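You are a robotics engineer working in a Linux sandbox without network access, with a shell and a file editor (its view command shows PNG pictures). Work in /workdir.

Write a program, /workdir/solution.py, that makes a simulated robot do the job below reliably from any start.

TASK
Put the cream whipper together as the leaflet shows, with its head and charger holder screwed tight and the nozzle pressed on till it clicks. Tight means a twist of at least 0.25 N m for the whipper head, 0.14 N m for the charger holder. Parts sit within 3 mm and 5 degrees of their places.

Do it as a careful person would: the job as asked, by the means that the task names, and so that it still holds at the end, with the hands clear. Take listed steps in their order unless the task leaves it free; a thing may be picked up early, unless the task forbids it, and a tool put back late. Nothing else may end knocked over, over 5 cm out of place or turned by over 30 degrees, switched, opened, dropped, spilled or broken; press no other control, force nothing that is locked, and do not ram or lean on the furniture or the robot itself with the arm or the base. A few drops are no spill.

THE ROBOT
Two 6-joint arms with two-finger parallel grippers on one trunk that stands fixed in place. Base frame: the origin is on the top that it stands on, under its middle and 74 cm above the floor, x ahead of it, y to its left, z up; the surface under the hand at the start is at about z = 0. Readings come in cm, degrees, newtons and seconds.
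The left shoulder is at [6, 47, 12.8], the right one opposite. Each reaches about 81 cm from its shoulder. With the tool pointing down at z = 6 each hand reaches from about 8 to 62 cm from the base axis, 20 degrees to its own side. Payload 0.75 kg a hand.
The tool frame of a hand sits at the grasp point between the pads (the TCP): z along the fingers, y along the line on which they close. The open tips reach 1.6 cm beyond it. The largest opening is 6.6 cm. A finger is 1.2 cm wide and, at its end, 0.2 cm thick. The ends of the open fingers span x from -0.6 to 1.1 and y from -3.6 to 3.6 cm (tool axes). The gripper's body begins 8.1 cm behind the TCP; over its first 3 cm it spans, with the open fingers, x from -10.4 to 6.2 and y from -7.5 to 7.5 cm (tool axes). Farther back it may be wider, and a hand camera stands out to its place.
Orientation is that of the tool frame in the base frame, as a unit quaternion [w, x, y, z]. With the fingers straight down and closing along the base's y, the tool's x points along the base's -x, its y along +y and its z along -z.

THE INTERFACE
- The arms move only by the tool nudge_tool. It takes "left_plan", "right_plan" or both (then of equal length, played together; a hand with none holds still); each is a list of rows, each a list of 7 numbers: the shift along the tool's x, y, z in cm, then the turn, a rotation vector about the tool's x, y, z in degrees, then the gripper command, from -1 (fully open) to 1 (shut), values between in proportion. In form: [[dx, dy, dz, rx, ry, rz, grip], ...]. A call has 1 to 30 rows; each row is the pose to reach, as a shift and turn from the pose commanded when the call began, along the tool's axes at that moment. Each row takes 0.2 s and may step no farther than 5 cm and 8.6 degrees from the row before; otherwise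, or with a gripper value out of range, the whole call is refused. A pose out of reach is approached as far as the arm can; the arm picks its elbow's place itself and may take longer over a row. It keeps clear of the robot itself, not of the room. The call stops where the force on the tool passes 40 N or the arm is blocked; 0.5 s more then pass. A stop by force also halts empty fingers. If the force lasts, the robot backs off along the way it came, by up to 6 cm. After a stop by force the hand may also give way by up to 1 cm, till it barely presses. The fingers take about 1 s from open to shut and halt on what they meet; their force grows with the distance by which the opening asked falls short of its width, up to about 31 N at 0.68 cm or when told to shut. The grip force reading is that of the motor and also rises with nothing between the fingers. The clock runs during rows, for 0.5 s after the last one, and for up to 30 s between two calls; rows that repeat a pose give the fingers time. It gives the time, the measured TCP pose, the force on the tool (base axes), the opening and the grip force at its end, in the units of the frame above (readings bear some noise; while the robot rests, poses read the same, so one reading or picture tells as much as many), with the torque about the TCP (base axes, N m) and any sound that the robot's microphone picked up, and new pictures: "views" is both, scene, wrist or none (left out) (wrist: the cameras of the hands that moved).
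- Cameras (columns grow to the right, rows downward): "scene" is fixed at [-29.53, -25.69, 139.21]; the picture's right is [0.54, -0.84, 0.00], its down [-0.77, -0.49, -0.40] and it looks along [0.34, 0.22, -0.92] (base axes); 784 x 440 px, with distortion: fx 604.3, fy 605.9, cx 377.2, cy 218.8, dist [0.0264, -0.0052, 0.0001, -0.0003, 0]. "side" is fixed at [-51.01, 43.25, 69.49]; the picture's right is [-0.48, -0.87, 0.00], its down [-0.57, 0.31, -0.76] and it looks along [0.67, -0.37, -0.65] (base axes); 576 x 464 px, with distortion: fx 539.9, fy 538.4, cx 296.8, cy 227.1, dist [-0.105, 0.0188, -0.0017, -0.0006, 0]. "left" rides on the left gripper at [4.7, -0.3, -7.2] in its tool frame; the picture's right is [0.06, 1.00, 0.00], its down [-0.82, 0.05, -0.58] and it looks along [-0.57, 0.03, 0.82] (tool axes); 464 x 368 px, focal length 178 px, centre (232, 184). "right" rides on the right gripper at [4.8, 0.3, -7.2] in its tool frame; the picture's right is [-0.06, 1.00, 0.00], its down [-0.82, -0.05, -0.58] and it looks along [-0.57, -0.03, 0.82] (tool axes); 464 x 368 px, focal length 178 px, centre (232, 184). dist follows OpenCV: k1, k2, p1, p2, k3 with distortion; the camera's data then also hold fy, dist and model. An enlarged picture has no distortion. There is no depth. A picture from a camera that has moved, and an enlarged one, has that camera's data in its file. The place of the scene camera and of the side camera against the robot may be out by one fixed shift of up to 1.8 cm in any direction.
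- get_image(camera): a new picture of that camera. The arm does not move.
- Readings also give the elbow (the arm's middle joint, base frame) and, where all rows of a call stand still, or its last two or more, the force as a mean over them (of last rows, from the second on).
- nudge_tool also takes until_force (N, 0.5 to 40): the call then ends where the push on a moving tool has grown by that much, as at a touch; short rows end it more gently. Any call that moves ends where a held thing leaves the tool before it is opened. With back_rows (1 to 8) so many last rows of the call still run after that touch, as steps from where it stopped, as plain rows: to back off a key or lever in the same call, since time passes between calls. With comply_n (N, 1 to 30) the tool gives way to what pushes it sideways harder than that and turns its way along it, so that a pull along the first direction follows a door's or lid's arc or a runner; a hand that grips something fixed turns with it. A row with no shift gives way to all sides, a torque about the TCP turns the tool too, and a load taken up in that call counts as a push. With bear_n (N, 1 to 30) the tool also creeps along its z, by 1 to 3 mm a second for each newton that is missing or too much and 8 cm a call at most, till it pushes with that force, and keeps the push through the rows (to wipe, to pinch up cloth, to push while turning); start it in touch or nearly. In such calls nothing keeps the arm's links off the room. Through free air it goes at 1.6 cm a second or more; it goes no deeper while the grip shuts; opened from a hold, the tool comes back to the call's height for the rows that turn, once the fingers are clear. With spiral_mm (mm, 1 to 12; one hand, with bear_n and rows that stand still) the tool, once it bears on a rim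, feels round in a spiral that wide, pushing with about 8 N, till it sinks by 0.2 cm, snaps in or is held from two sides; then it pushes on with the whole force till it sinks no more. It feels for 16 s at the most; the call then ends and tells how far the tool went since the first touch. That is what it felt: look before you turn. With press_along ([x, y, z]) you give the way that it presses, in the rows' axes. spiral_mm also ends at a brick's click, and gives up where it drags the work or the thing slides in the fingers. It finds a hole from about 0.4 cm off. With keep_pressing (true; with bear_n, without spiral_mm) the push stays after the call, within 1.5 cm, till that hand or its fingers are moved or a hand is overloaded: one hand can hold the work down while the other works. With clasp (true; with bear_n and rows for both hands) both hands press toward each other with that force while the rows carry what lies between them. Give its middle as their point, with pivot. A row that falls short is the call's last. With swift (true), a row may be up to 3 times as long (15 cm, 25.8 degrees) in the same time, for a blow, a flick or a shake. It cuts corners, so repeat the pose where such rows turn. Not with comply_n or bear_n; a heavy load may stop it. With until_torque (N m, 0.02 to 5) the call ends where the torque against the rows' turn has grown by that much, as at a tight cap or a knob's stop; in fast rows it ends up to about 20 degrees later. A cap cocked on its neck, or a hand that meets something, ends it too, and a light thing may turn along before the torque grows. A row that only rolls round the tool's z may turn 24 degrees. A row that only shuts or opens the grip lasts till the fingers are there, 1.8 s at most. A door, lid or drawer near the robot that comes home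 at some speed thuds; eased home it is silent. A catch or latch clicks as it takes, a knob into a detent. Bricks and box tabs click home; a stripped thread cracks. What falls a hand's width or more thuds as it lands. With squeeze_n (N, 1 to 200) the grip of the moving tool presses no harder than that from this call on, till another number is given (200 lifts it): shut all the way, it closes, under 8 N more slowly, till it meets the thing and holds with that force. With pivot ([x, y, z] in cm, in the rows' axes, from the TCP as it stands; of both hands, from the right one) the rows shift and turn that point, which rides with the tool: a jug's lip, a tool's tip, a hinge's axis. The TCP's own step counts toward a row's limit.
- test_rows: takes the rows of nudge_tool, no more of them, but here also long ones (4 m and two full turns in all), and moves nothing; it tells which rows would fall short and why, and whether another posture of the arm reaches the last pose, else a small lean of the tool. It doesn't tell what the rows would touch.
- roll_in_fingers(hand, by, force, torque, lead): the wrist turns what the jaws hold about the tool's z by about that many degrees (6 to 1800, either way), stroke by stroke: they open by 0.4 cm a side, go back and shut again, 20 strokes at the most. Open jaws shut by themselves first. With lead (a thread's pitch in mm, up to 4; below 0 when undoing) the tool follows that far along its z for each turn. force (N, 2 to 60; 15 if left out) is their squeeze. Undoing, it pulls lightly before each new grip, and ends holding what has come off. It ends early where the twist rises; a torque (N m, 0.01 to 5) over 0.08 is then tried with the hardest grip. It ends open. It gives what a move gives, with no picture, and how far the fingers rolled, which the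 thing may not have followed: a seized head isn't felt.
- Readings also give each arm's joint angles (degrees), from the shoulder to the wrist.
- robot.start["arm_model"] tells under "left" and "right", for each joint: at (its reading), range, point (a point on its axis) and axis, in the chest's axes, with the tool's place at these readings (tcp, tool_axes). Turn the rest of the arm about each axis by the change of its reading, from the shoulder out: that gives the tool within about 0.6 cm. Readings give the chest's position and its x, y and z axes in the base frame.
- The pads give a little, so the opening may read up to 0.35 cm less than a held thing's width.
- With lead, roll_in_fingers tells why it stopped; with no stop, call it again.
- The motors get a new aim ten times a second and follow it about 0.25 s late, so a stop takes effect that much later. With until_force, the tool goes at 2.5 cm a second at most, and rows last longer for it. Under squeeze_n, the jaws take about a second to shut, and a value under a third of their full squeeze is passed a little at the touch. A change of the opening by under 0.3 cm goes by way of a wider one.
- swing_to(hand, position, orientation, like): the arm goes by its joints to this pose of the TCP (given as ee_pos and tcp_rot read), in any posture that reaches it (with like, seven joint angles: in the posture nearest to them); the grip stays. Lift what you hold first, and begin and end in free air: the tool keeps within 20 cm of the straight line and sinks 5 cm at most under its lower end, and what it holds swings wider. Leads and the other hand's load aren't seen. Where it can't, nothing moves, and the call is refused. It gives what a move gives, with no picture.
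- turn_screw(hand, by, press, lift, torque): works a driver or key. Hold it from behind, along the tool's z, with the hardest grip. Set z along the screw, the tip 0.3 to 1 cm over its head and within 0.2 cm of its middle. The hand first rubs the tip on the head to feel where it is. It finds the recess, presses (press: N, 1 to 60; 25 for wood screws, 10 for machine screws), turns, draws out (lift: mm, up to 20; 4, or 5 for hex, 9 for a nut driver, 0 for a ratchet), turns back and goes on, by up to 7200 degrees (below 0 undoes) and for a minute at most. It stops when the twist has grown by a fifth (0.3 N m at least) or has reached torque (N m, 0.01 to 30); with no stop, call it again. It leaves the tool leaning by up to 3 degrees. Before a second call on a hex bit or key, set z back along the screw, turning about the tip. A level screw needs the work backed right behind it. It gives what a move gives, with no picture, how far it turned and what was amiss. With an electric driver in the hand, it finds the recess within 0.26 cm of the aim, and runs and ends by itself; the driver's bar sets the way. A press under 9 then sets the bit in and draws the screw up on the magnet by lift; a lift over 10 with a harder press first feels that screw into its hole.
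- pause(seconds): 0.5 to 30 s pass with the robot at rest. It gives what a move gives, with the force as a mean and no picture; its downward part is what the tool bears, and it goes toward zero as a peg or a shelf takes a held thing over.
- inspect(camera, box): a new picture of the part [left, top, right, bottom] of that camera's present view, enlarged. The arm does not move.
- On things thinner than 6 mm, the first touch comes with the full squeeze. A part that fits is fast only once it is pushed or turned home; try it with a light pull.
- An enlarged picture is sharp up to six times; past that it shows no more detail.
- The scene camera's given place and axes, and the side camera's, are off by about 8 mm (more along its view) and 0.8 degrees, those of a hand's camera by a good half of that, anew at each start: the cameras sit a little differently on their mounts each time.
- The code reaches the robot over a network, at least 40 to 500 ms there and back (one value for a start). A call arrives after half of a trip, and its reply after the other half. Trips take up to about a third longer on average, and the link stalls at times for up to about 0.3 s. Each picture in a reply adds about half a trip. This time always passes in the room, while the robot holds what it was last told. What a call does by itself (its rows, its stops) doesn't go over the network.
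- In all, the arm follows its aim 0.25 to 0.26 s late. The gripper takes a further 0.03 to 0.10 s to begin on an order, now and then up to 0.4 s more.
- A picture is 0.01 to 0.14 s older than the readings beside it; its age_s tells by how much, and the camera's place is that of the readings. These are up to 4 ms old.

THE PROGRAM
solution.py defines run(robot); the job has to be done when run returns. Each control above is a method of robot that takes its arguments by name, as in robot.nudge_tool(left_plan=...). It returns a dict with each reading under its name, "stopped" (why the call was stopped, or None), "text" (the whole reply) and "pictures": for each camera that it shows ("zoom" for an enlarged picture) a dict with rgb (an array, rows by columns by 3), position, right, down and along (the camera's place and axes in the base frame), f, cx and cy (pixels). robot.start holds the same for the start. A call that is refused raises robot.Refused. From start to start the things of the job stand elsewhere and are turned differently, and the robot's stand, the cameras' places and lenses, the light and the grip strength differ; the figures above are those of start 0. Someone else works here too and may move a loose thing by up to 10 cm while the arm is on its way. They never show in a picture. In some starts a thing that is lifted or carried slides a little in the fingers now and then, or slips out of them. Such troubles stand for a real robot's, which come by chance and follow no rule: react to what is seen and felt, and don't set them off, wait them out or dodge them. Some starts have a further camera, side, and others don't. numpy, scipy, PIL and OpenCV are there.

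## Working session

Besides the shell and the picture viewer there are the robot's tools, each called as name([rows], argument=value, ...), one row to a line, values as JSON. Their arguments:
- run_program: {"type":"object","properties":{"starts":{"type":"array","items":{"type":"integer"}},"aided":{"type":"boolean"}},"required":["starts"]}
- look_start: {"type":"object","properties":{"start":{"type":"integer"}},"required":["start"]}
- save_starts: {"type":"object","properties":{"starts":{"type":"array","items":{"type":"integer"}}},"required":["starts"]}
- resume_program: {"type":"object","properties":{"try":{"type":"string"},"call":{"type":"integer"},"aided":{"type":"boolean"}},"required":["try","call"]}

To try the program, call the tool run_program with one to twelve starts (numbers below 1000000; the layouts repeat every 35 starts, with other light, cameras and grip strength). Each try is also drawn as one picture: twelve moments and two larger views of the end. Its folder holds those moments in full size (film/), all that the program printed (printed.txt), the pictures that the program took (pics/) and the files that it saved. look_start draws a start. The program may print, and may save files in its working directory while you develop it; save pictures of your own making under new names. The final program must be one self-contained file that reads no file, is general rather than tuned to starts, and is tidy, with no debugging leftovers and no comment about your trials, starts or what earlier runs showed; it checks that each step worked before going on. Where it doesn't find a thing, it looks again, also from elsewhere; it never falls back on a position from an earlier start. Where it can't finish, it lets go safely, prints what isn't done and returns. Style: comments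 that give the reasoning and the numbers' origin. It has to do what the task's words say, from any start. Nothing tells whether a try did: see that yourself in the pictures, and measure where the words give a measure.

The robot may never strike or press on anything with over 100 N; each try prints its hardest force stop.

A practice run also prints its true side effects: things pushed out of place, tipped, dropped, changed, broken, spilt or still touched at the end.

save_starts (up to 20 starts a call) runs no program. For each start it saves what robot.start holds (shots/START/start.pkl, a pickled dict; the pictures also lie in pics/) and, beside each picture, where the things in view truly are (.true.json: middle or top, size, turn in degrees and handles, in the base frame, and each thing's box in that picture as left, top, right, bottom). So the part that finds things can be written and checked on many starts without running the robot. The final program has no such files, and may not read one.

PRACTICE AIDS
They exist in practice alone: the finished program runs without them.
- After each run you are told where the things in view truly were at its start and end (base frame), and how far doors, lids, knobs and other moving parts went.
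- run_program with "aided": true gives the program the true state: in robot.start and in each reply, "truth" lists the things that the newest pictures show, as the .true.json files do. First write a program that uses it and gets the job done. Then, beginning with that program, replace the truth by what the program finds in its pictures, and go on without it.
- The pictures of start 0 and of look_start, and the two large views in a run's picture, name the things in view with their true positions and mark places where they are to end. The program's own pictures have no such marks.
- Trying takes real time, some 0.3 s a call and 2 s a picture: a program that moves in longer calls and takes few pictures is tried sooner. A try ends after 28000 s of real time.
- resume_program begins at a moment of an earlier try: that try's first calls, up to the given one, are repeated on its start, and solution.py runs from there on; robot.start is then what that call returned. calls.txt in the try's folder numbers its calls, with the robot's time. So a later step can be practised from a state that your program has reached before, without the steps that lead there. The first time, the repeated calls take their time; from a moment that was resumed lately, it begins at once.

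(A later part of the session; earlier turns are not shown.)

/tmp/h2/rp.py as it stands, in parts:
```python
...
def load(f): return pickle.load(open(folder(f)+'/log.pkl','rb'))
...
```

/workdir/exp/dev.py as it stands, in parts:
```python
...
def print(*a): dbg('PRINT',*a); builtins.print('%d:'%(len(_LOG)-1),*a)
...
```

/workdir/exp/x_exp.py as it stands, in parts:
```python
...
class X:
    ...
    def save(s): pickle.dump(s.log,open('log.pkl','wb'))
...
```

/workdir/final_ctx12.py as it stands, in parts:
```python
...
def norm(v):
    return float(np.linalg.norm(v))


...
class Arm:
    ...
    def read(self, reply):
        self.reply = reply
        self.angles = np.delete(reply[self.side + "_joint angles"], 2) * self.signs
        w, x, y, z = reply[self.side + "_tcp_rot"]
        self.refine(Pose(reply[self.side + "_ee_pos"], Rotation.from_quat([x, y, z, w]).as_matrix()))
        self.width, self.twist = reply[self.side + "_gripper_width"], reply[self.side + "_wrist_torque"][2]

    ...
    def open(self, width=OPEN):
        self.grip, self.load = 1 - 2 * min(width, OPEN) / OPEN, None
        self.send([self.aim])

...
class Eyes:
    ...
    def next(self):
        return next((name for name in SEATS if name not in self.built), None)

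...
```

View /workdir/runs/046_start26/film.png

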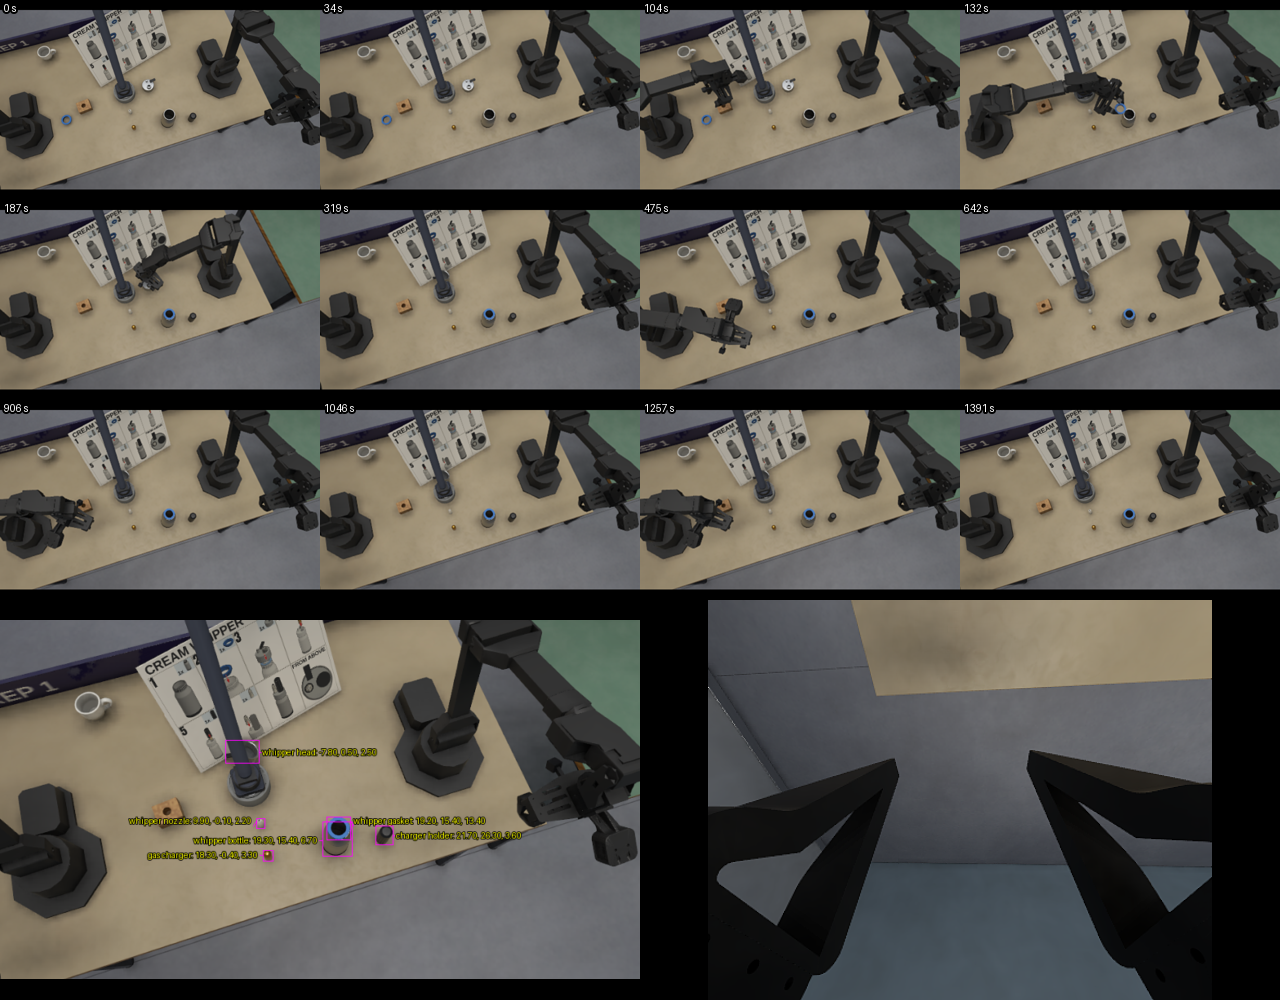

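View /workdir/runs/046_start28/film.png

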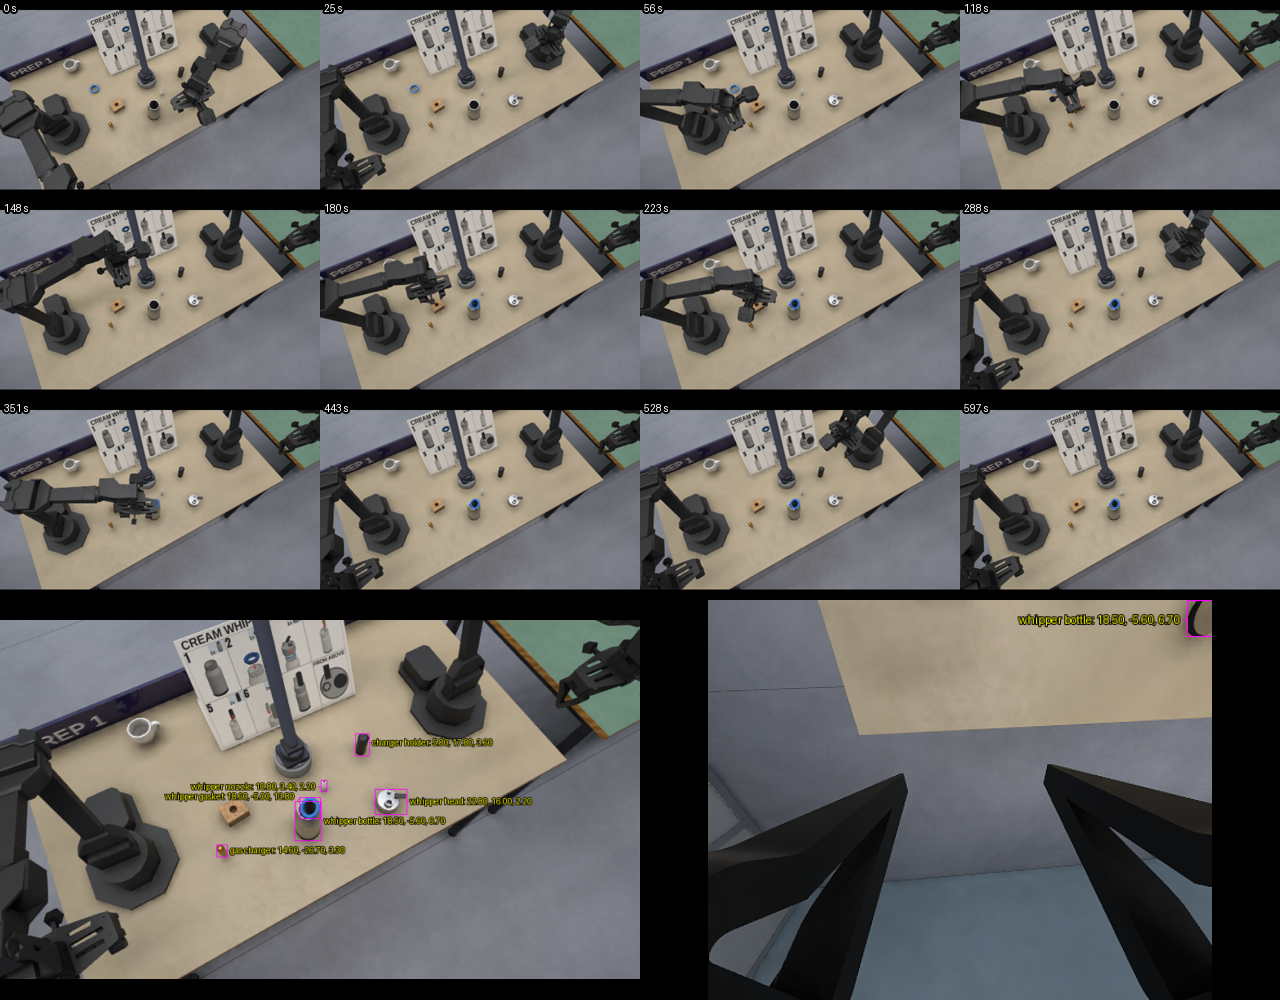

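View /workdir/runs/046_start32/film.png

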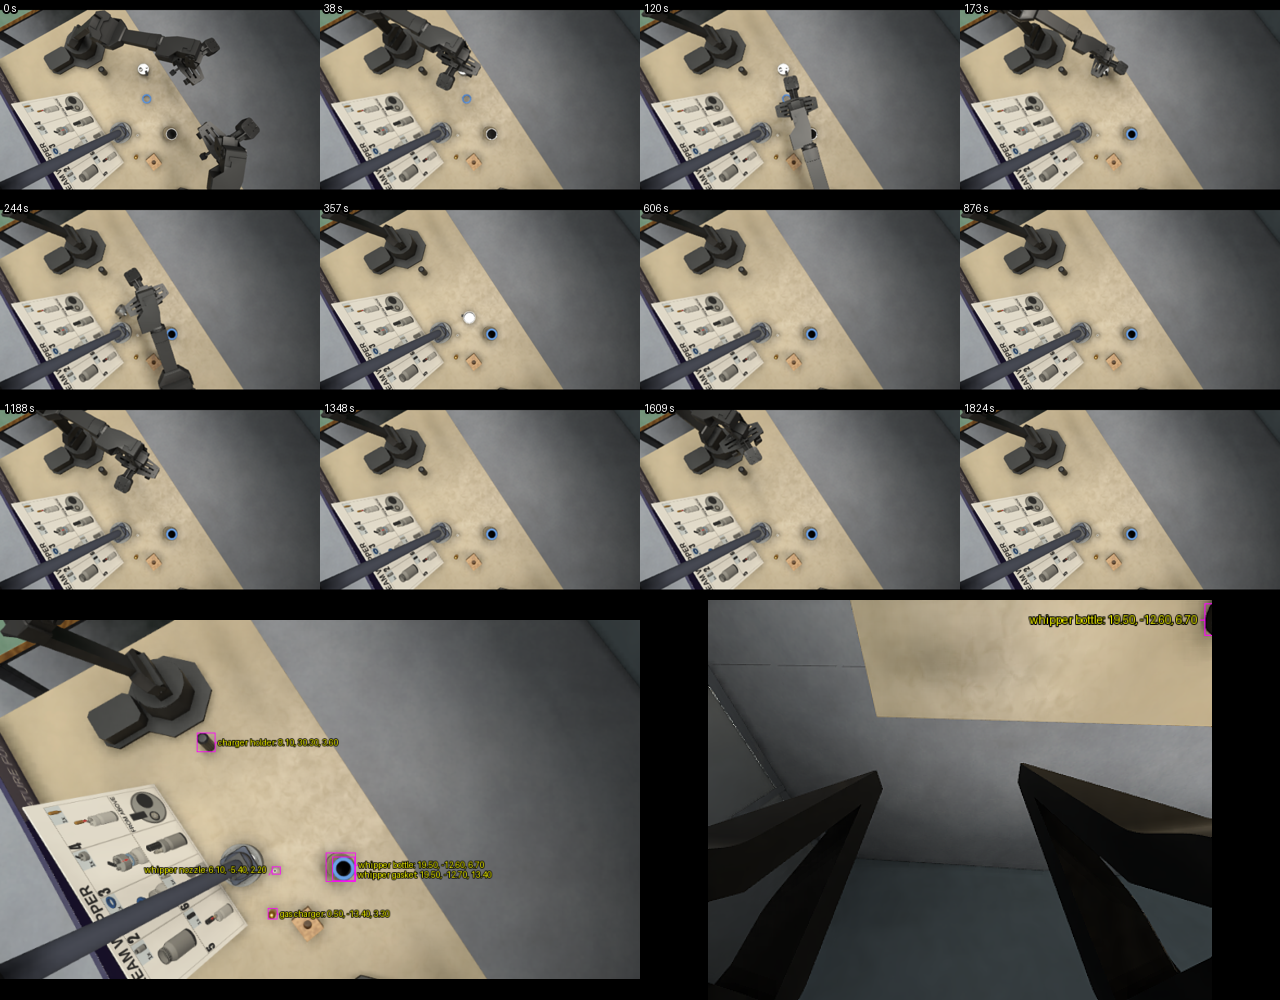

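View /workdir/runs/046_start34/film.png

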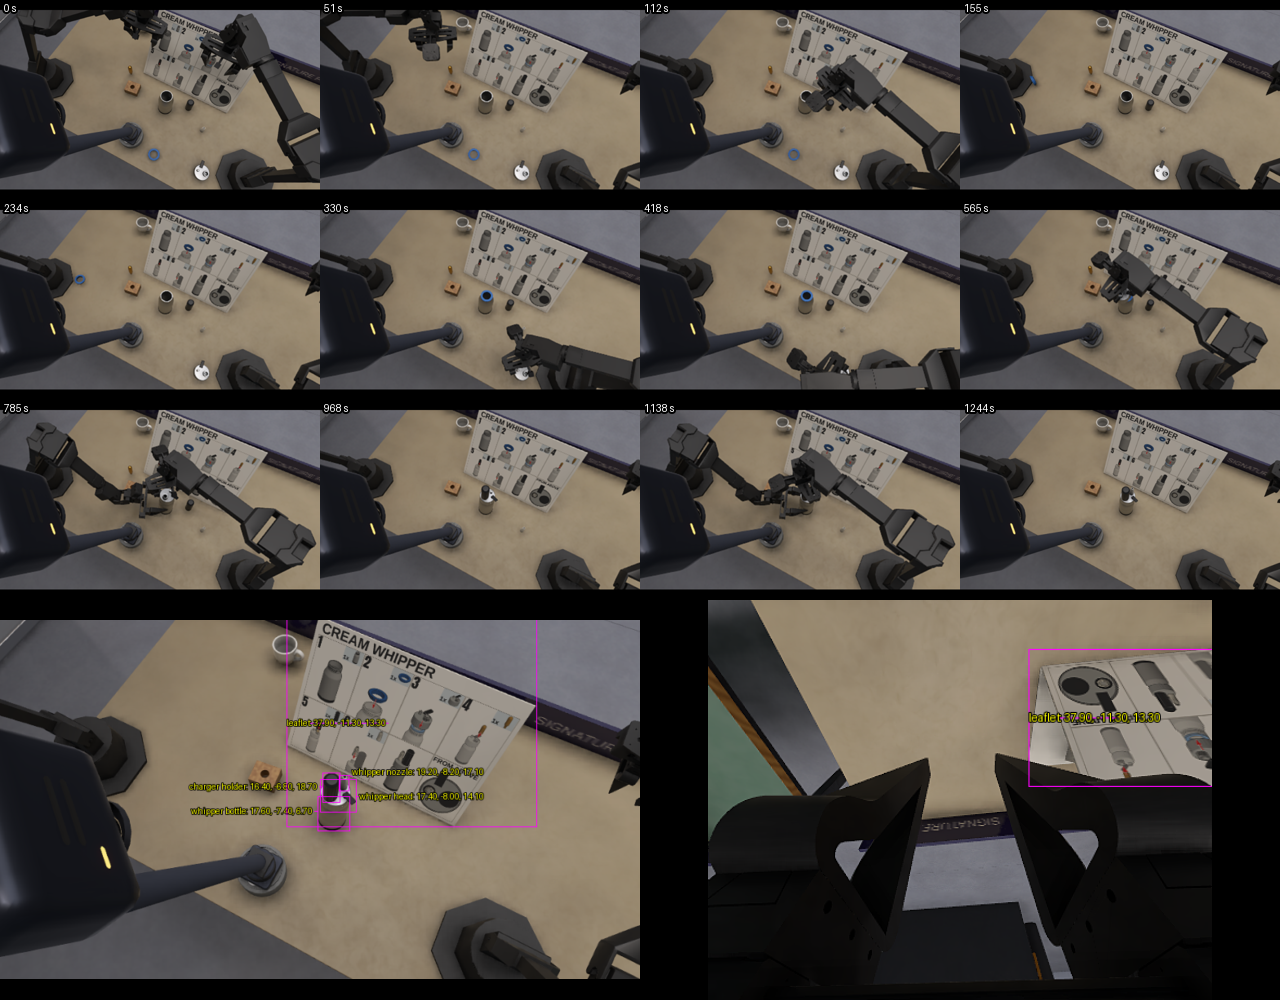

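```bash
cd /workdir; grep -n "GRIPS = " -B3 -A10 src/c_parts.py; python3 - <<'E'
from PIL import Image
fs=['046_start26/pics/093_left','046_start26/pics/096_left','046_start32/pics/124_right','046_start32/pics/196_left','046_start28/pics/063_zoom','046_start26/pics/106_zoom']
m=Image.new('RGB',(464*3,368*2))
for i,f in enumerate(fs): m.paste(Image.open(f'runs/{f}.png').resize((464,368)),(464*(i%3),368*(i//3)))
m.save('v/m.png')
E
```

```text
132-# How a part is held: the height above its foot at which the pads pinch it, how far the tips reach past that, the
133-# opening that then reads, and the greatest height at which it is still safe after a slide.
134-Grip = namedtuple("Grip", "height depth width limit")
135:GRIPS = dict(bottle=Grip(12.3, 0.2, 4.6, 13.0), gasket=Grip(0.88, 0.43, 4.57, 1.05), head=Grip(1.0, 0.2, 5.73, 2.2),
136-             charger=Grip(3.8, 0.2, 1.59, 5.4), holder=Grip(4.9, 0.2, 2.74, 6.4), nozzle=Grip(2.2, 0.2, 1.37, 3.0))
137-# Where it goes, in the leaflet's order: on which part and where on that; the heights of its foot above that part's
138-# where it passes over everything and where it comes to rest; how much higher it may seem to stop, which is less than if
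139-# it had met a rim; and how far aside it must be to let the hand camera see the seat.
140-Seat = namedtuple("Seat", "on at over rest slack aside")
141-SEATS = dict(gasket=Seat("bottle", MID, 13.4, 12.8, 0.8, 4.2), head=Seat("bottle", MID, 13.9, 12.8, 0.4, 4.4),
142-             charger=Seat("head", INLET, 4.5, 3.0, 0.7, 2.0), holder=Seat("head", INLET, 9.5, 3.8, 0.4, 2.5),
143-             nozzle=Seat("head", STEM, 4.5, 3.6, 0.4, 2.0))
144-# The threads: cm a turn, degrees from resting to seated, N m a degree from there on, and by how much the twist should
145-# grow, at best and at the least. That is more than the 0.25 and 0.14 N m asked for, as a reading scatters by 0.02.
```

View /workdir/v/m.png

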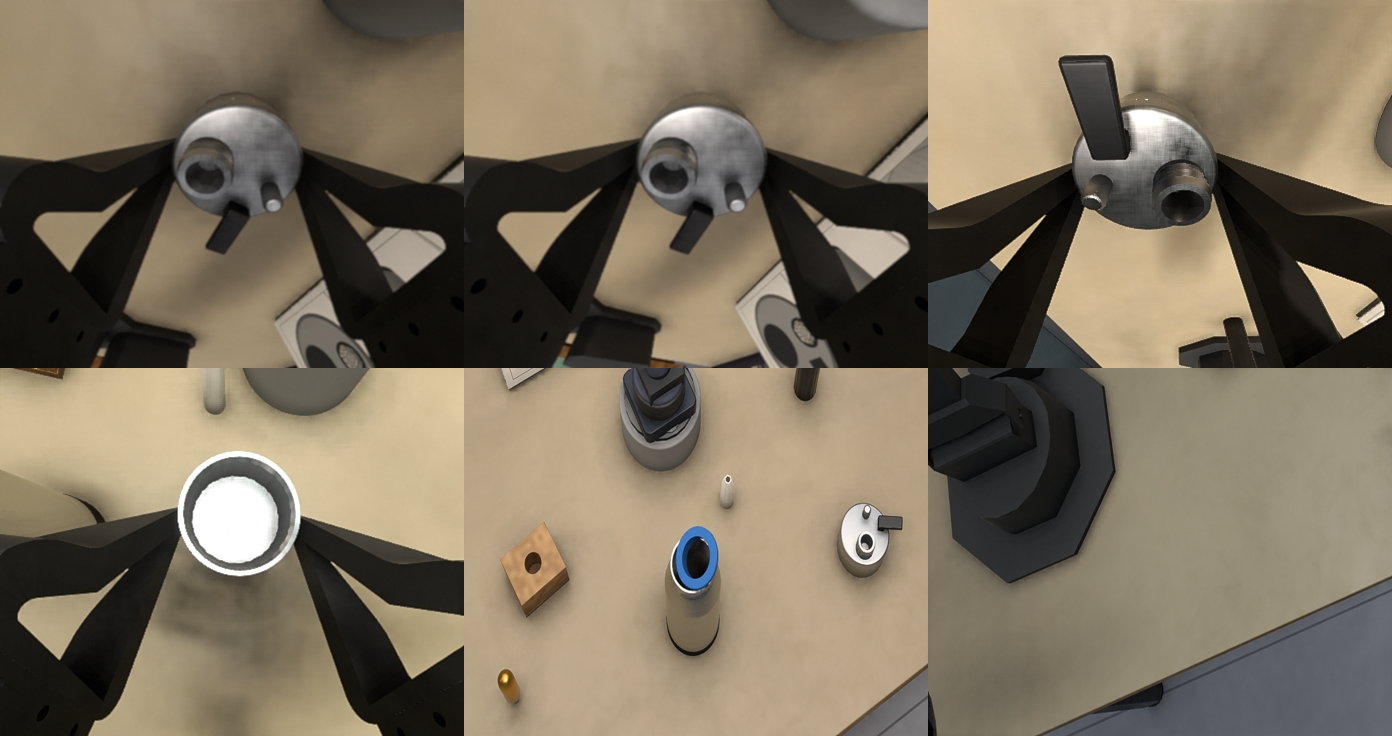

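```bash
cd /workdir && cat src/c_parts.py | sed -n 1,200p; cat hv.py; cat exp/dev.py | head -80
```

```text
# ---------------------------------------------------------------- the things (cm; measured in enlarged pictures)

MID = (0, 0)
ALL = (-1, 99)
HEAD_TOP, INLET_TOP, STEM_TOP = 2.9, 4.4, 4.13
INLET, STEM = (1.37, 0), (-1.76, 0)


def hoops(*sizes, n=8):
    """Points on level circles (radius, height)."""
    a = np.linspace(0, 2 * np.pi, n, endpoint=False)
    return np.concatenate([np.c_[r * np.cos(a), r * np.sin(a), z + 0 * a] for r, z in sizes])


def halo(r, top, foot=0.0):
    """Points round an upright cylinder's outline for a camera toward +x: before its foot, beside it, past its top."""
    return np.array([p for p in hoops((r, foot)) if p[0] > -0.01] + [p for p in hoops((r, top)) if p[0] < 0.01]
                    + [(0, s * r, foot + f * (top - foot)) for s in (-1, 1) for f in (0.33, 0.67)])


def box(*ranges):
    return np.stack(np.meshgrid(*ranges), -1).reshape(-1, 3).astype(float)


def edges(corners, cue):
    """The sides of a flat polygon, given counterclockwise, as lines."""
    corners = [vec(*c) for c in corners]
    normal = np.cross(corners[1] - corners[0], corners[2] - corners[1])
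    return [(a, b, unit(np.cross(b - a, normal)), cue) for a, b in zip(corners, corners[1:] + corners[:1])]


LEVER = Pose((-1.0, 2.85, 3.85), turn([17, 0, 0])), vec(0.58, 1.45, 0.16)
SQUARE = np.array([(-1, -1, 1), (1, -1, 1), (1, 1, 1), (-1, 1, 1)])

BOTTLE = Shape([(MID, [(0, 0), (3.12, 0), (3.12, 0.95), (3.05, 1.0), (3.05, 9.7), (2.93, 10.25), (2.35, 11.6),
                       (2.35, 13.4), (2.14, 13.4), (2.14, 2), (0, 2)], ANY, (5, 11))],
               [(MID, 2.14, 13.4, LIGHTER), (MID, 2.34, 13.4, DARKER), (MID, 3.12, 0.02, LIGHTER), (MID, 3.05, 1.01, DARKER)],
               colour=("steel", hoops((1.3, 13.4), (2, 2.5), (2, 6), (1.8, 9.5), n=6), halo(3.8, 13.4, 2)))
FLANK = Shape([(MID, BOTTLE.solids[0][1], ANY, (1, 10))])  # all that a camera beside the bottle sees of it
GASKET = Shape([(MID, [(1.62, 0), (1.85, 0), (2.05, 0.4), (2.05, 0.66), (2.35, 0.66), (2.35, 1.06), (2.3, 1.1),
                       (1.57, 1.1), (1.62, 0)], FROM_BLUE, (0.6, 1.2))],
               [(MID, 1.62, 0.02, TO_BLUE)],
               colour=("blue", hoops((1.95, 1.1), n=12), np.r_[halo(2.9, 1.1, 0.4), hoops((0.5, 0.5), n=6)]))
GASKET_TOP = Shape([(MID, [(0, 0), *GASKET.solids[0][1][1:-2], (0, 1.1)], FROM_BLUE, (0.6, 1.2))],
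                   [(MID, 1.57, 1.1, LIGHTER)])  # in the neck, the hole is too dark to show its lower edge
HEAD = Shape([(MID, [(0, 0), (2.9, 0), (2.92, HEAD_TOP - 0.16), (2.78, HEAD_TOP), (0, HEAD_TOP)], ANY, ALL),
              (INLET, [(0, 2), (1.04, 2), (1.04, INLET_TOP - 0.1), (0.95, INLET_TOP), (0.7, INLET_TOP),
                       (0.48, INLET_TOP - 0.3), (0.48, 3), (0, 3)], None, ALL),
              (STEM, [(0, 2), (0.43, 2), (0.43, STEM_TOP - 0.15), (0.3, STEM_TOP), (0, STEM_TOP)], None, ALL)],
             [(MID, 2.78, HEAD_TOP, DARKER), (INLET, 0.7, INLET_TOP, LIGHTER), (INLET, 0.95, INLET_TOP, DARKER),
              (INLET, 1.04, 2.98, LIGHTER), (STEM, 0.3, STEM_TOP, DARKER), (STEM, 0.43, 2.98, LIGHTER)],
             edges(LEVER[0](SQUARE * LEVER[1]), LIGHTER), [LEVER],
             colour=("pale", hoops((1.2, HEAD_TOP), (2.4, HEAD_TOP), n=10), halo(3.5, HEAD_TOP)))
# Fallen over, the head also shows its hollow, and it mirrors the lamps or the table.
FALLEN_HEAD = Shape([(MID, [(2.55, 0), *HEAD.solids[0][1][1:], (0, 2), (2.55, 2), (2.55, 0)], ANY, ALL),
                     *[(c[:2], profile, ANY, (HEAD_TOP + 0.2, 99)) for c, profile, _, _ in HEAD.solids[1:]]],
                    [(MID, 2.55, 0, ANY), (MID, 2.85, HEAD_TOP, ANY), (INLET, 0.5, INLET_TOP - 0.3, LIGHTER)],
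                    HEAD.lines, HEAD.blocks, colour=("metal", hoops((0.8, 2.7), (1.8, 2.7)), halo(4.3, 4.5)))
CHARGER = Shape([(MID, [(0, 0), (0.4, 0), (0.4, 0.9), (0.87, 1.9), (0.87, 5.6), (0.8, 5.94), (0.62, 6.22), (0.34, 6.41),
                        (0, 6.48)], LIGHTER, ALL)],
                colour=("gold", hoops((0.45, 2), (0.45, 3.7), (0.45, 5.4), n=4), halo(1.4, 6, 1.5)))
HOLDER = Shape([(MID, [(0, 0), (1.44, 0), (1.44, 6.69), (0.95, 7.2), (0, 7.2)], LIGHTER, ALL)],
               [(MID, 0.93, 7.2, DARKER)],
               colour=("dark", hoops((0.9, 0.3), (0.9, 2.5), (0.9, 4.5), (1.0, 6.6), n=4), halo(2.0, 7)))
NOZZLE = Shape([(MID, [(0, 0), (0.87, 0), (0.79, 1.0), (0.77, 2), (0.77, 2.1), (0, 2.1)], FROM_GREY, (-1, 2)),
                (MID, [(0, 1.9), (0.77, 1.9), (0.77, 2), (0.74, 3.0), (0.46, 4.28), (0.43, 4.4), (0.27, 4.4), (0.27, 3), (0, 3)],
                 FROM_WHITE, (2, 4.3))],
               [(MID, 0.27, 4.4, LIGHTER), (MID, 0.43, 4.4, DARKER)],
               colour=("pale", hoops((0.4, 2.2), (0.4, 3.2), (0.4, 4.2), n=4), halo(1.5, 3.8)))
BLOCK = Shape([(MID, [(0, 0), (2.5, 0), (2.5, 3.2), (0, 3.2)], None, ALL)], [(MID, 1.0, 3.2, LIGHTER)],
              edges(SQUARE * (3, 2.5, 3.2), ANY),
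              colour=("wood", hoops((1.6, 3.2), (2.2, 3.2)), halo(4.2, 3.2)))


def on_board(*rows):
    """Points of the leaflet's slanted board from (across, up) in cm; it faces -y."""
    return np.array([(u, -9.65 + 0.48 * v, 0.88 * v) for u, v in rows])


LEAFLET = Shape([], lines=edges(on_board((-21, 0), (21, 0), (21, 30), (-21, 30)), FROM_WHITE),
                colour=("paper",
                        on_board(*[(u, 1) for u in range(-20, 21, 4)], *product((-20, 20), (3, 8, 13, 18))),
                        on_board(*[(u, -1.3) for u in range(-20, 21, 4)], *product((-22.5, 22.5), (0, 1, 2, 8, 12)))))
LEAFLET.middle, LEAFLET.radius, LEAFLET.height = vec(0, -2.5, 13), 22.0, 26.5

# The most telling things come first, so that a search can leave out the places that they take up.
SHAPES = dict(gasket=GASKET, block=BLOCK, charger=CHARGER, bottle=BOTTLE, holder=HOLDER, head=HEAD, nozzle=NOZZLE)
# The score from which a find counts: between the worst of the thing itself and the best of look-alikes.
SURE = dict(gasket=0.3, block=0.38, charger=0.24, bottle=0.2, holder=0.34, head=0.17, nozzle=0.22)

# What an arm has to keep clear of, as convex solids.
HULLS = dict(leaflet=Hull(np.r_[box((-21, 21), (-9.7, 9.7), (0,)), box((-21, 21), (4, 6), (26.5,))]),
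             gasket=Hull(hoops((2.4, 0), (2.4, 1.1), n=12)), block=Hull(box((-3, 3), (-2.5, 2.5), (0, 3.2))),
             charger=Hull(hoops((1, 0), (1, 6.5))), holder=Hull(hoops((1.5, 0), (1.5, 7.2))),
             bottle=Hull(hoops((3.2, 0), (3.2, 10), (2.4, 13.4), n=12)), head=Hull(hoops((3, 0), (3, 3), (2.3, 4.4), n=12)),
             lever=Hull(LEVER[0](box((-1, 1), (-1, 1), (-1, 1)) * LEVER[1])), nozzle=Hull(hoops((0.9, 0), (0.6, 4.4))))
# The robot's own fixed parts: the trunk's foot, pole and head, and each arm's plate, turret and box.
FIXED = [Hull(hoops((4.9, 0), (4.9, 4), (3.7, 10), n=12)),
         Hull(np.r_[hoops((3.3, 10)) + (-1, 0, 0), hoops((3.3, 54)) + (-15.5, 0, 0)]),
         Hull(np.r_[box((-18, -12), (-3, 3), (54,)), box((-16, -7), (-5, 5), (62, 69))]),
         *[Hull(points + (6, y, 0)) for y in (-47, 47)
           for points in (hoops((11, 0), (11, 2)), hoops((7, 0), (7, 16)), box((-21, -7), (-5, 5), (0, 5)))]]

# Tool frame, y counted from a finger's inner face; triangulated from hand pictures at four openings.
TIP, TIP_X = 1.6, 0.33  # the tips end 1.6 cm beyond the TCP; their middle lies a little toward the hand camera
PAD = vec(TIP_X, 0, TIP - 0.2)  # the fingers toe in, so they pinch just behind their ends
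FINGER_EDGES = [((0.79, 0.243, 1.39), (1.28, 1.152, -0.82), (1, 0.5, 0.4)),
                ((0.82, -0.01, 1.58), (-0.05, -0.01, 1.585), (0, -1, 1)),
                ((-0.263, 0.0, 1.4), (-2.01, 0.497, -2.955), (-1, -1, 0.3))]
FINGER_HULL = [(0.95, -0.1, 1.75), (-0.3, -0.1, 1.75), (0.95, 0.35, 1.75), (1.75, 0.55, -2.5), (1.85, 2.2, -2.5),
               (2.7, 1.0, -5), (2.7, 3.2, -5), (-2.85, 0.55, -5.4), (2.7, 4.2, -8), (-3.5, 4.2, -8), (-3.5, 0.8, -8)]


def on_finger(points, opening, side):
    return (np.array(points, float) + (0, opening / 2, 0)) * (1, side, 1)


def finger_edges(opening):
    """The fingers as a shape; fitting it tells how the hand camera sits on the hand."""
    shape = Shape([], lines=[(on_finger(a, opening, s), on_finger(b, opening, s), vec(*out) * (1, s, 1), LIGHTER)
                             for a, b, out in FINGER_EDGES for s in (-1, 1)])
    shape.radius, shape.middle = opening / 2 + 1, vec(0, 0, 0.5)
    return shape


def finger_hulls(opening):
    return [Hull(on_finger(FINGER_HULL, opening, side)) for side in (-1, 1)]


# How a part is held: the height above its foot at which the pads pinch it, how far the tips reach past that, the
# opening that then reads, and the greatest height at which it is still safe after a slide.
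Grip = namedtuple("Grip", "height depth width limit")
GRIPS = dict(bottle=Grip(12.3, 0.2, 4.6, 13.0), gasket=Grip(0.88, 0.43, 4.57, 1.05), head=Grip(1.0, 0.2, 5.73, 2.2),
             charger=Grip(3.8, 0.2, 1.59, 5.4), holder=Grip(4.9, 0.2, 2.74, 6.4), nozzle=Grip(2.2, 0.2, 1.37, 3.0))
# Where it goes, in the leaflet's order: on which part and where on that; the heights of its foot above that part's
# where it passes over everything and where it comes to rest; how much higher it may seem to stop, which is less than if
# it had met a rim; and how far aside it must be to let the hand camera see the seat.
Seat = namedtuple("Seat", "on at over rest slack aside")
SEATS = dict(gasket=Seat("bottle", MID, 13.4, 12.8, 0.8, 4.2), head=Seat("bottle", MID, 13.9, 12.8, 0.4, 4.4),
             charger=Seat("head", INLET, 4.5, 3.0, 0.7, 2.0), holder=Seat("head", INLET, 9.5, 3.8, 0.4, 2.5),
             nozzle=Seat("head", STEM, 4.5, 3.6, 0.4, 2.0))
# The threads: cm a turn, degrees from resting to seated, N m a degree from there on, and by how much the twist should
# grow, at best and at the least. That is more than the 0.25 and 0.14 N m asked for, as a reading scatters by 0.02.
Thread = namedtuple("Thread", "lead travel slope aim enough")
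THREADS = dict(head=Thread(0.3, 1080, 0.065, 0.34, 0.29), holder=Thread(0.2, 1070, 0.02, 0.22, 0.18))


# The tall parts topple if they fall: the height of their middle when they lie, the degrees by which the top dips,
# and how they then look.
Lying = namedtuple("Lying", "height dip shape")
LYING = dict(bottle=Lying(3.1, 0, BOTTLE.bare(ANY, "metal")), charger=Lying(0.87, 0, CHARGER.bare(FROM_GOLD, "gold")),
             holder=Lying(1.44, 0, HOLDER.bare(LIGHTER, "dark")), nozzle=Lying(0.78, 2.5, NOZZLE.bare(FROM_WHITE, "pale")))
# How the head can come to rest, worked out from its corners: the tilt of its axis, the bearing in its own frame of the
# side that is down, and the height of its foot's middle.
ATTITUDES = np.array([(0, 0, 0), (90, 47, 2.9), (90, 160, 2.9), (116, 36, 3.83), (121, 175, 3.91), (147, -110, 3.95),
                      (173, -153, 4.33)])
# Points on the bottle's base and on the head's lever, which are black.
BLACK = dict(bottle=hoops((3.15, 0.5), n=16), head=LEVER[0](box((-0.2, 0.2), (0.2, 0.7, 1.2), (-0.2, 0.2))))


def lies(pose):
    return abs(pose.axis[2]) < 0.4


def upturned(pose):
    return pose.axis[2] <= -0.4


def fallen(pose):
    return lies(pose) or upturned(pose)


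def looks(name, pose):
    """The shape by which a part is known in this pose."""
    if name == "head" and fallen(pose):
        return FALLEN_HEAD
    return LYING[name].shape if name in LYING and lies(pose) else SHAPES[name]


def lying(name, spot, direction):
    """The pose of a toppled part with its middle over a spot and its top toward a direction."""
    height, dip, shape = LYING[name]
    return Pose((*spot[:2], height), spin(direction) @ pitch(90 + dip)) @ Pose(-shape.middle)


def resting(name, pose, z=0.0):
    """The nearest pose in which a part can rest: lying, upside down, or upright with its foot at height z."""
    if lies(pose) and name in LYING:
        return lying(name, pose(SHAPES[name].middle), bearing(pose.axis))
    if fallen(pose) and name == "head":
        return Pose((*pose.p[:2], np.interp(angle_between(pose.axis, UP), ATTITUDES[:, 0], ATTITUDES[:, 2])), pose.R)
    if upturned(pose):
        return Pose((*pose.p[:2], SHAPES[name].height), pitch(180))
    return Pose((*pose.p[:2], z), spin(pose.yaw))


def seat_point(name, things, z):
    return things[SEATS[name].on]((*SEATS[name].at, z))
# views with a fallen head or bottle
from rp import *
import io,time
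G=source(); N=G['_N']; globals().update({k:v for k,v in G.items() if not k.startswith('__') and k not in('print','run','load','line')})
def job(run,ck=None):
    f=sorted(glob.glob(folder(run)+'/ck*.pkl'))[-1] if ck is None else folder(run)+'/ck%03d.pkl'%ck
    u=G['_Up'](open(f,'rb')); u.robot=None
    return u.load(),int(f[-7:-4])
def views(run,ck=None,upto=10**9):
    J,i0=job(run,ck); L=load(run); E=J.eyes; last=None
    for i,(n,k,r) in enumerate(L[:upto]):
        if 'time' in r: last=r
        if i>i0 and n in('get_image','inspect'):
            for a in J.arms.values(): a.read(last); a.load=None
            yield i,k['camera']+('Z' if n=='inspect' else ''),E,E.view(k['camera'],pic(L,i)),{N[t['name']]:t for t in r['truth'] if t['name'] in N}
def tile(v,c,label,half=6,size=260,items=()):
    u=v.pixels(c).astype(int)
    if not v.inside(u,5) or (c-v.pose.p)@v.pose.axis<2: return
    k=int(half*v.scale(c)); im=cv2.resize(np.pad(v.rgb[...,::-1],((k,k),(k,k),(0,0)))[u[1]:u[1]+2*k,u[0]:u[0]+2*k],(size,size),interpolation=cv2.INTER_CUBIC)
    im=np.clip(im*1.2,0,255).astype('u1')
    for f in items:
        for p in (f.outline.uv-u+k+.5)*size/(2*k)-.5: cv2.circle(im,tuple(np.int32(p*16)),12,(0,255,0),-1,cv2.LINE_AA,4)
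    cv2.putText(im,label,(3,16),0,.5,(0,255,255),2); return im


# ================= development wrapper (not part of the final program)
import pickle, time, traceback, builtins
np.set_printoptions(precision=2, suppress=True, linewidth=170)
_N={'whipper bottle':'bottle','whipper gasket':'gasket','whipper head':'head','gas charger':'charger','charger holder':'holder','whipper nozzle':'nozzle','charger block':'block'}
_LOG=[]; _TXT=[]; _T={}; _ST={'t':0}
def dbg(*a): _TXT.append('%3d %4.0f '%(len(_LOG)-1,_ST['t'])+' '.join(str(x) for x in a))
def print(*a): dbg('PRINT',*a); builtins.print('%d:'%(len(_LOG)-1),*a)
def _tp(t):
    R=spin(t['yaw']); p=vec(*t['centre'][:2],t['foot_top_z'][0])
    return Pose(p-R@vec(0,.65,0) if 'head' in t['name'] else p,R)
def _pack(r):
    r=dict(r); r['pictures']={k:dict(p,rgb=cv2.imencode('.png',p['rgb'])[1]) for k,p in (r.get('pictures') or {}).items()}; return r
_W={}; _J=[]
def _watch(r):
    """log true slides in the hand and things that move by themselves"""
    if not _J or not hasattr(_J[0],'arms'): return
    for t in r.get('truth',[]):
        n=_N.get(t['name'],t['name']); c=vec(*t['centre']); key='w'
        for h,a in _J[0].arms.items():
            if a.load==n:
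                b=copy.copy(a); b.read(r); c=b.tool.inv()(c); key=h
        o=_W.get(n)
        if o and o[0]==key and norm(c-o[1])>(.22 if key!='w' else 1.4 if n=='head' else .45) or o and key=='w' and abs(t['tilt']-o[2])>2:
            dbg('  TRUE',n,'in '+key if key!='w' else 'at %s'%c,'moved',c-o[1],'tilt',t['tilt'])
        elif o and o[0]==key: continue
        _W[n]=(key,c,t['tilt'])
_ji=Job.__init__
def _ji2(self,*a): _J[:]=[self]; _ji(self,*a)
Job.__init__=_ji2
class _Spy:
    def __init__(s,robot): s._r=robot; s.start=robot.start; s.Refused=robot.Refused; s._note('start',{},robot.start)
    def _note(s,n,k,r):
        _LOG.append((n,k,_pack(r))); _ST['t']=r.get('time',_ST['t'])
        if r.get('pictures'): _T.clear(); _T.update({_N[t['name']]:t for t in r.get('truth',[]) if t['name'] in _N})
        x=[l for l in r['text'].split('\n') if l.startswith(('heard','stopped'))]
        if x: dbg('REPLY',x)
        if 'out of reach' in r['text']: dbg('REPLY out of reach')
        if 'time' in r: _watch(r)
    def __getattr__(s,n):
        def f(**k):
            r=getattr(s._r,n)(**k); s._note(n,k,r); return r
        return f
def _trace(cls,name,after=None):
    f=getattr(cls,name)
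    def g(self,*a,**k):
        if not after: dbg('>>',name,*[getattr(x,'side',x if isinstance(x,(str,int,float,np.ndarray)) else '%s %s lean %.0f cost %.1f'%(x.name,x.arm.side,angle_between(x.tool.axis,-UP),x.cost) if isinstance(x,Fetch) else '') for x in a])
        r=f(self,*a,**k)
        if after: after(self,r,*a)
        return r
    setattr(cls,name,g)
def _err(E,n):
    if n not in _T or n not in E.marks: return ''
    t=_tp(_T[n]); return '%s'%(E.pose(n).p-t.p)[:2]+('y%.0f'%wrap(E.pose(n).yaw-t.yaw) if n=='head' else '')+(' TILT%d'%_T[n]['tilt'] if _T[n]['tilt']>1 else '')
def _upd(E,seen,view): dbg('  view',view.name,' '.join('%s:%.2f%s'%(n[:3],f.merit,_err(E,n)) for n,f in seen.items()),'LOST %s'%E.lost() if E.lost() else '')
def _sig(E,f,arm,n): dbg('  sight',n,'%.2f'%f.merit,_err(E,n),'fit-mark',f.pose.p-E.pose(n).p,'tilt %.1f'%angle_between(f.pose.axis,UP),'true z',_T[n]['foot_top_z'] if n in _T else '')
def _inh(E,f,arm,view,*x):
    n=arm.load; P=arm.tool@arm.hold; t=_T.get(n)
    dbg('  hand',n,'%.2f/%.2f'%(f.merit,f.all_round),'pinch',arm.hold(GRIPS[n].height*UP),'axis',arm.hold.axis,'w',arm.width,*(('err',P(SHAPES[n].middle+(vec(0,.65,0) if n=='head' else 0))-t['centre'],'tilt %.1f/%d'%(angle_between(P.axis,UP),t['tilt'])) if t else ()))
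for _n in 'take_stock seek choose_site pick put stow mount settle press steady release screw stroke regroup'.split(): _trace(Job,_n)
_trace(Eyes,'gasket_axis',lambda E,r,a:dbg('  lean %.1f'%angle_between(r,UP),'true',_T['gasket']['tilt'] if 'gasket' in _T else '')); _trace(Eyes,'sight_flank',lambda E,f,arm:_sig(E,f,arm,'bottle')); _trace(Eyes,'update',_upd); _trace(Eyes,'sight',_sig); _trace(Eyes,'in_hand',_inh)
_trace(Job,'take_stock',lambda J,r:[dbg('  cal',h,J.eyes.survey[h,'joints'],J.eyes.survey[h,'foot'],J.eyes.survey[h]) for h in SHOULDER])
class _Pk(pickle.Pickler):
    def persistent_id(s,o):
        if isinstance(o,_Spy): return 'ROBOT'
        if isinstance(o,type) and globals().get(o.__name__) is o: return o.__name__
        for k,v in SHAPES.items():
            if o is v: return 'SHAPES[%r]'%k
        if o is LEAFLET: return 'LEAFLET'
class _Up(pickle.Unpickler):
    def persistent_load(s,i): return s.robot if i=='ROBOT' else eval(i)
_adv=Job.advance
def _adv2(self):
    if not _ST.get('replay'):
        lf=self.eyes.leaflet
        if lf: lf.view=lf.outline=None
        for a in self.arms.values(): a.reply=dict(a.reply,pictures={})
        _Pk(open('ck%03d.pkl'%(len(_LOG)-1+_ST.get('base',0)),'wb')).dump(self)
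    dbg('ADVANCE',self.undone()[0]); _adv(self)
```

```bash
cd /workdir && cat > t80.py <<'E'
import pickle,glob,numpy as np
from scipy.spatial.transform import Rotation as Ro
np.set_printoptions(precision=1,suppress=True)
for d in sorted(glob.glob('runs/0[2-4]*')):
    try:
        if 'left the tool' not in open(d+'/dev.txt').read(): continue
        L=pickle.load(open(d+'/log.pkl','rb'))
    except Exception: continue
    for i,(n,k,r) in enumerate(L):
        if 'left the tool' in (r.get('stopped') or '') and i>0:
            h='left' if 'left hand' in r['stopped'] else 'right'
            w,x,y,z=r[h+'_tcp_rot']; R=Ro.from_quat([x,y,z,w]).as_matrix(); p=np.array(r[h+'_ee_pos'])
            b=next(L[j][2] for j in range(i-1,-1,-1) if 'time' in L[j][2])
            if not b.get('truth'): print(d,i,'no truth',p); continue
            t0=min(b['truth'],key=lambda t:np.linalg.norm(np.array(t['centre'])-b[h+'_ee_pos']))
            s=''
            for j in range(i,min(i+4,len(L))):
                t=[t for t in L[j][2].get('truth',[]) if t['name']==t0['name']]
                if t and 'time' in L[j][2]: s+=' | +%.1fs %s t%d'%(L[j][2]['time']-r['time'],(R.T@((np.array(t[0]['centre'])-p)*(1,1,0)))[:2],t[0]['tilt'])
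            print(d[5:],i,t0['name'][8:],'z%.0f lean%.0f w%.1f'%(p[2],np.degrees(np.arccos(-R[2,2])),r[h+'_gripper_width']),s)
E
timeout 200 python3 t80.py
```

```text
024_start5 96 head z24 lean16 w0.9  | +0.0s [-5.8 -6.6] t129
028_start18 99 gasket z24 lean1 w0.0  | +0.0s [0.2 0.3] t0 | +1.0s [0.2 0.3] t0 | +3.2s [0.2 0.3] t0 | +10.0s [0.2 0.3] t0
028_start18 231 gasket z26 lean0 w0.0  | +0.0s [ 0.2 -2.3] t3 | +1.0s [-0.1 -2.2] t0 | +2.4s [-0.1 -2.2] t0 | +9.1s [-0.1 -2.2] t0
029_start13 703 bottle z8 lean85 w0.0  | +0.0s [-1.  -2.1] t91 | +1.8s [-1.  -2.1] t91 | +3.8s [-1.  -2.1] t91 | +5.6s [-1.  -2.1] t91
029_start9 35 bottle z23 lean15 w0.0  | +0.0s [ 0.3 -0.4] t0 | +0.9s [ 0.3 -0.4] t0 | +2.4s [ 0.3 -0.4] t0 | +4.0s [ 0.3 -0.4] t0
030_start0 103 head z25 lean1 w0.0  | +0.0s [14.8 -9.8] t0 | +0.9s [14.8 -9.8] t0 | +3.3s [14.8 -9.8] t0 | +10.1s [14.8 -9.8] t0
033_start37 38 gasket z26 lean2 w0.0  | +0.0s [0.8 2.4] t132 | +1.0s [0.8 3.6] t180 | +2.3s [0.8 3.6] t180 | +9.1s [0.8 3.6] t180
035_start52 116 head z18 lean1 w0.0  | +0.0s [-2.1 -8.4] t90 | +1.4s [-2.2 -8.5] t90 | +3.2s [-2.2 -8.5] t90 | +10.2s [-2.2 -8.5] t90
041_start74 163 head z19 lean1 w0.0  | +0.0s [ 6.1 -2.6] t148 | +1.5s [ 6.1 -2.6] t148 | +3.5s [ 6.1 -2.6] t148 | +4.6s [ 6.1 -2.6] t148
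043_start112 129 head z16 lean6 w0.0  | +0.0s [  2.9 -11.6] t148 | +1.7s [  2.9 -11.6] t148 | +3.5s [  2.9 -11.6] t148 | +4.8s [  2.9 -11.6] t148
```

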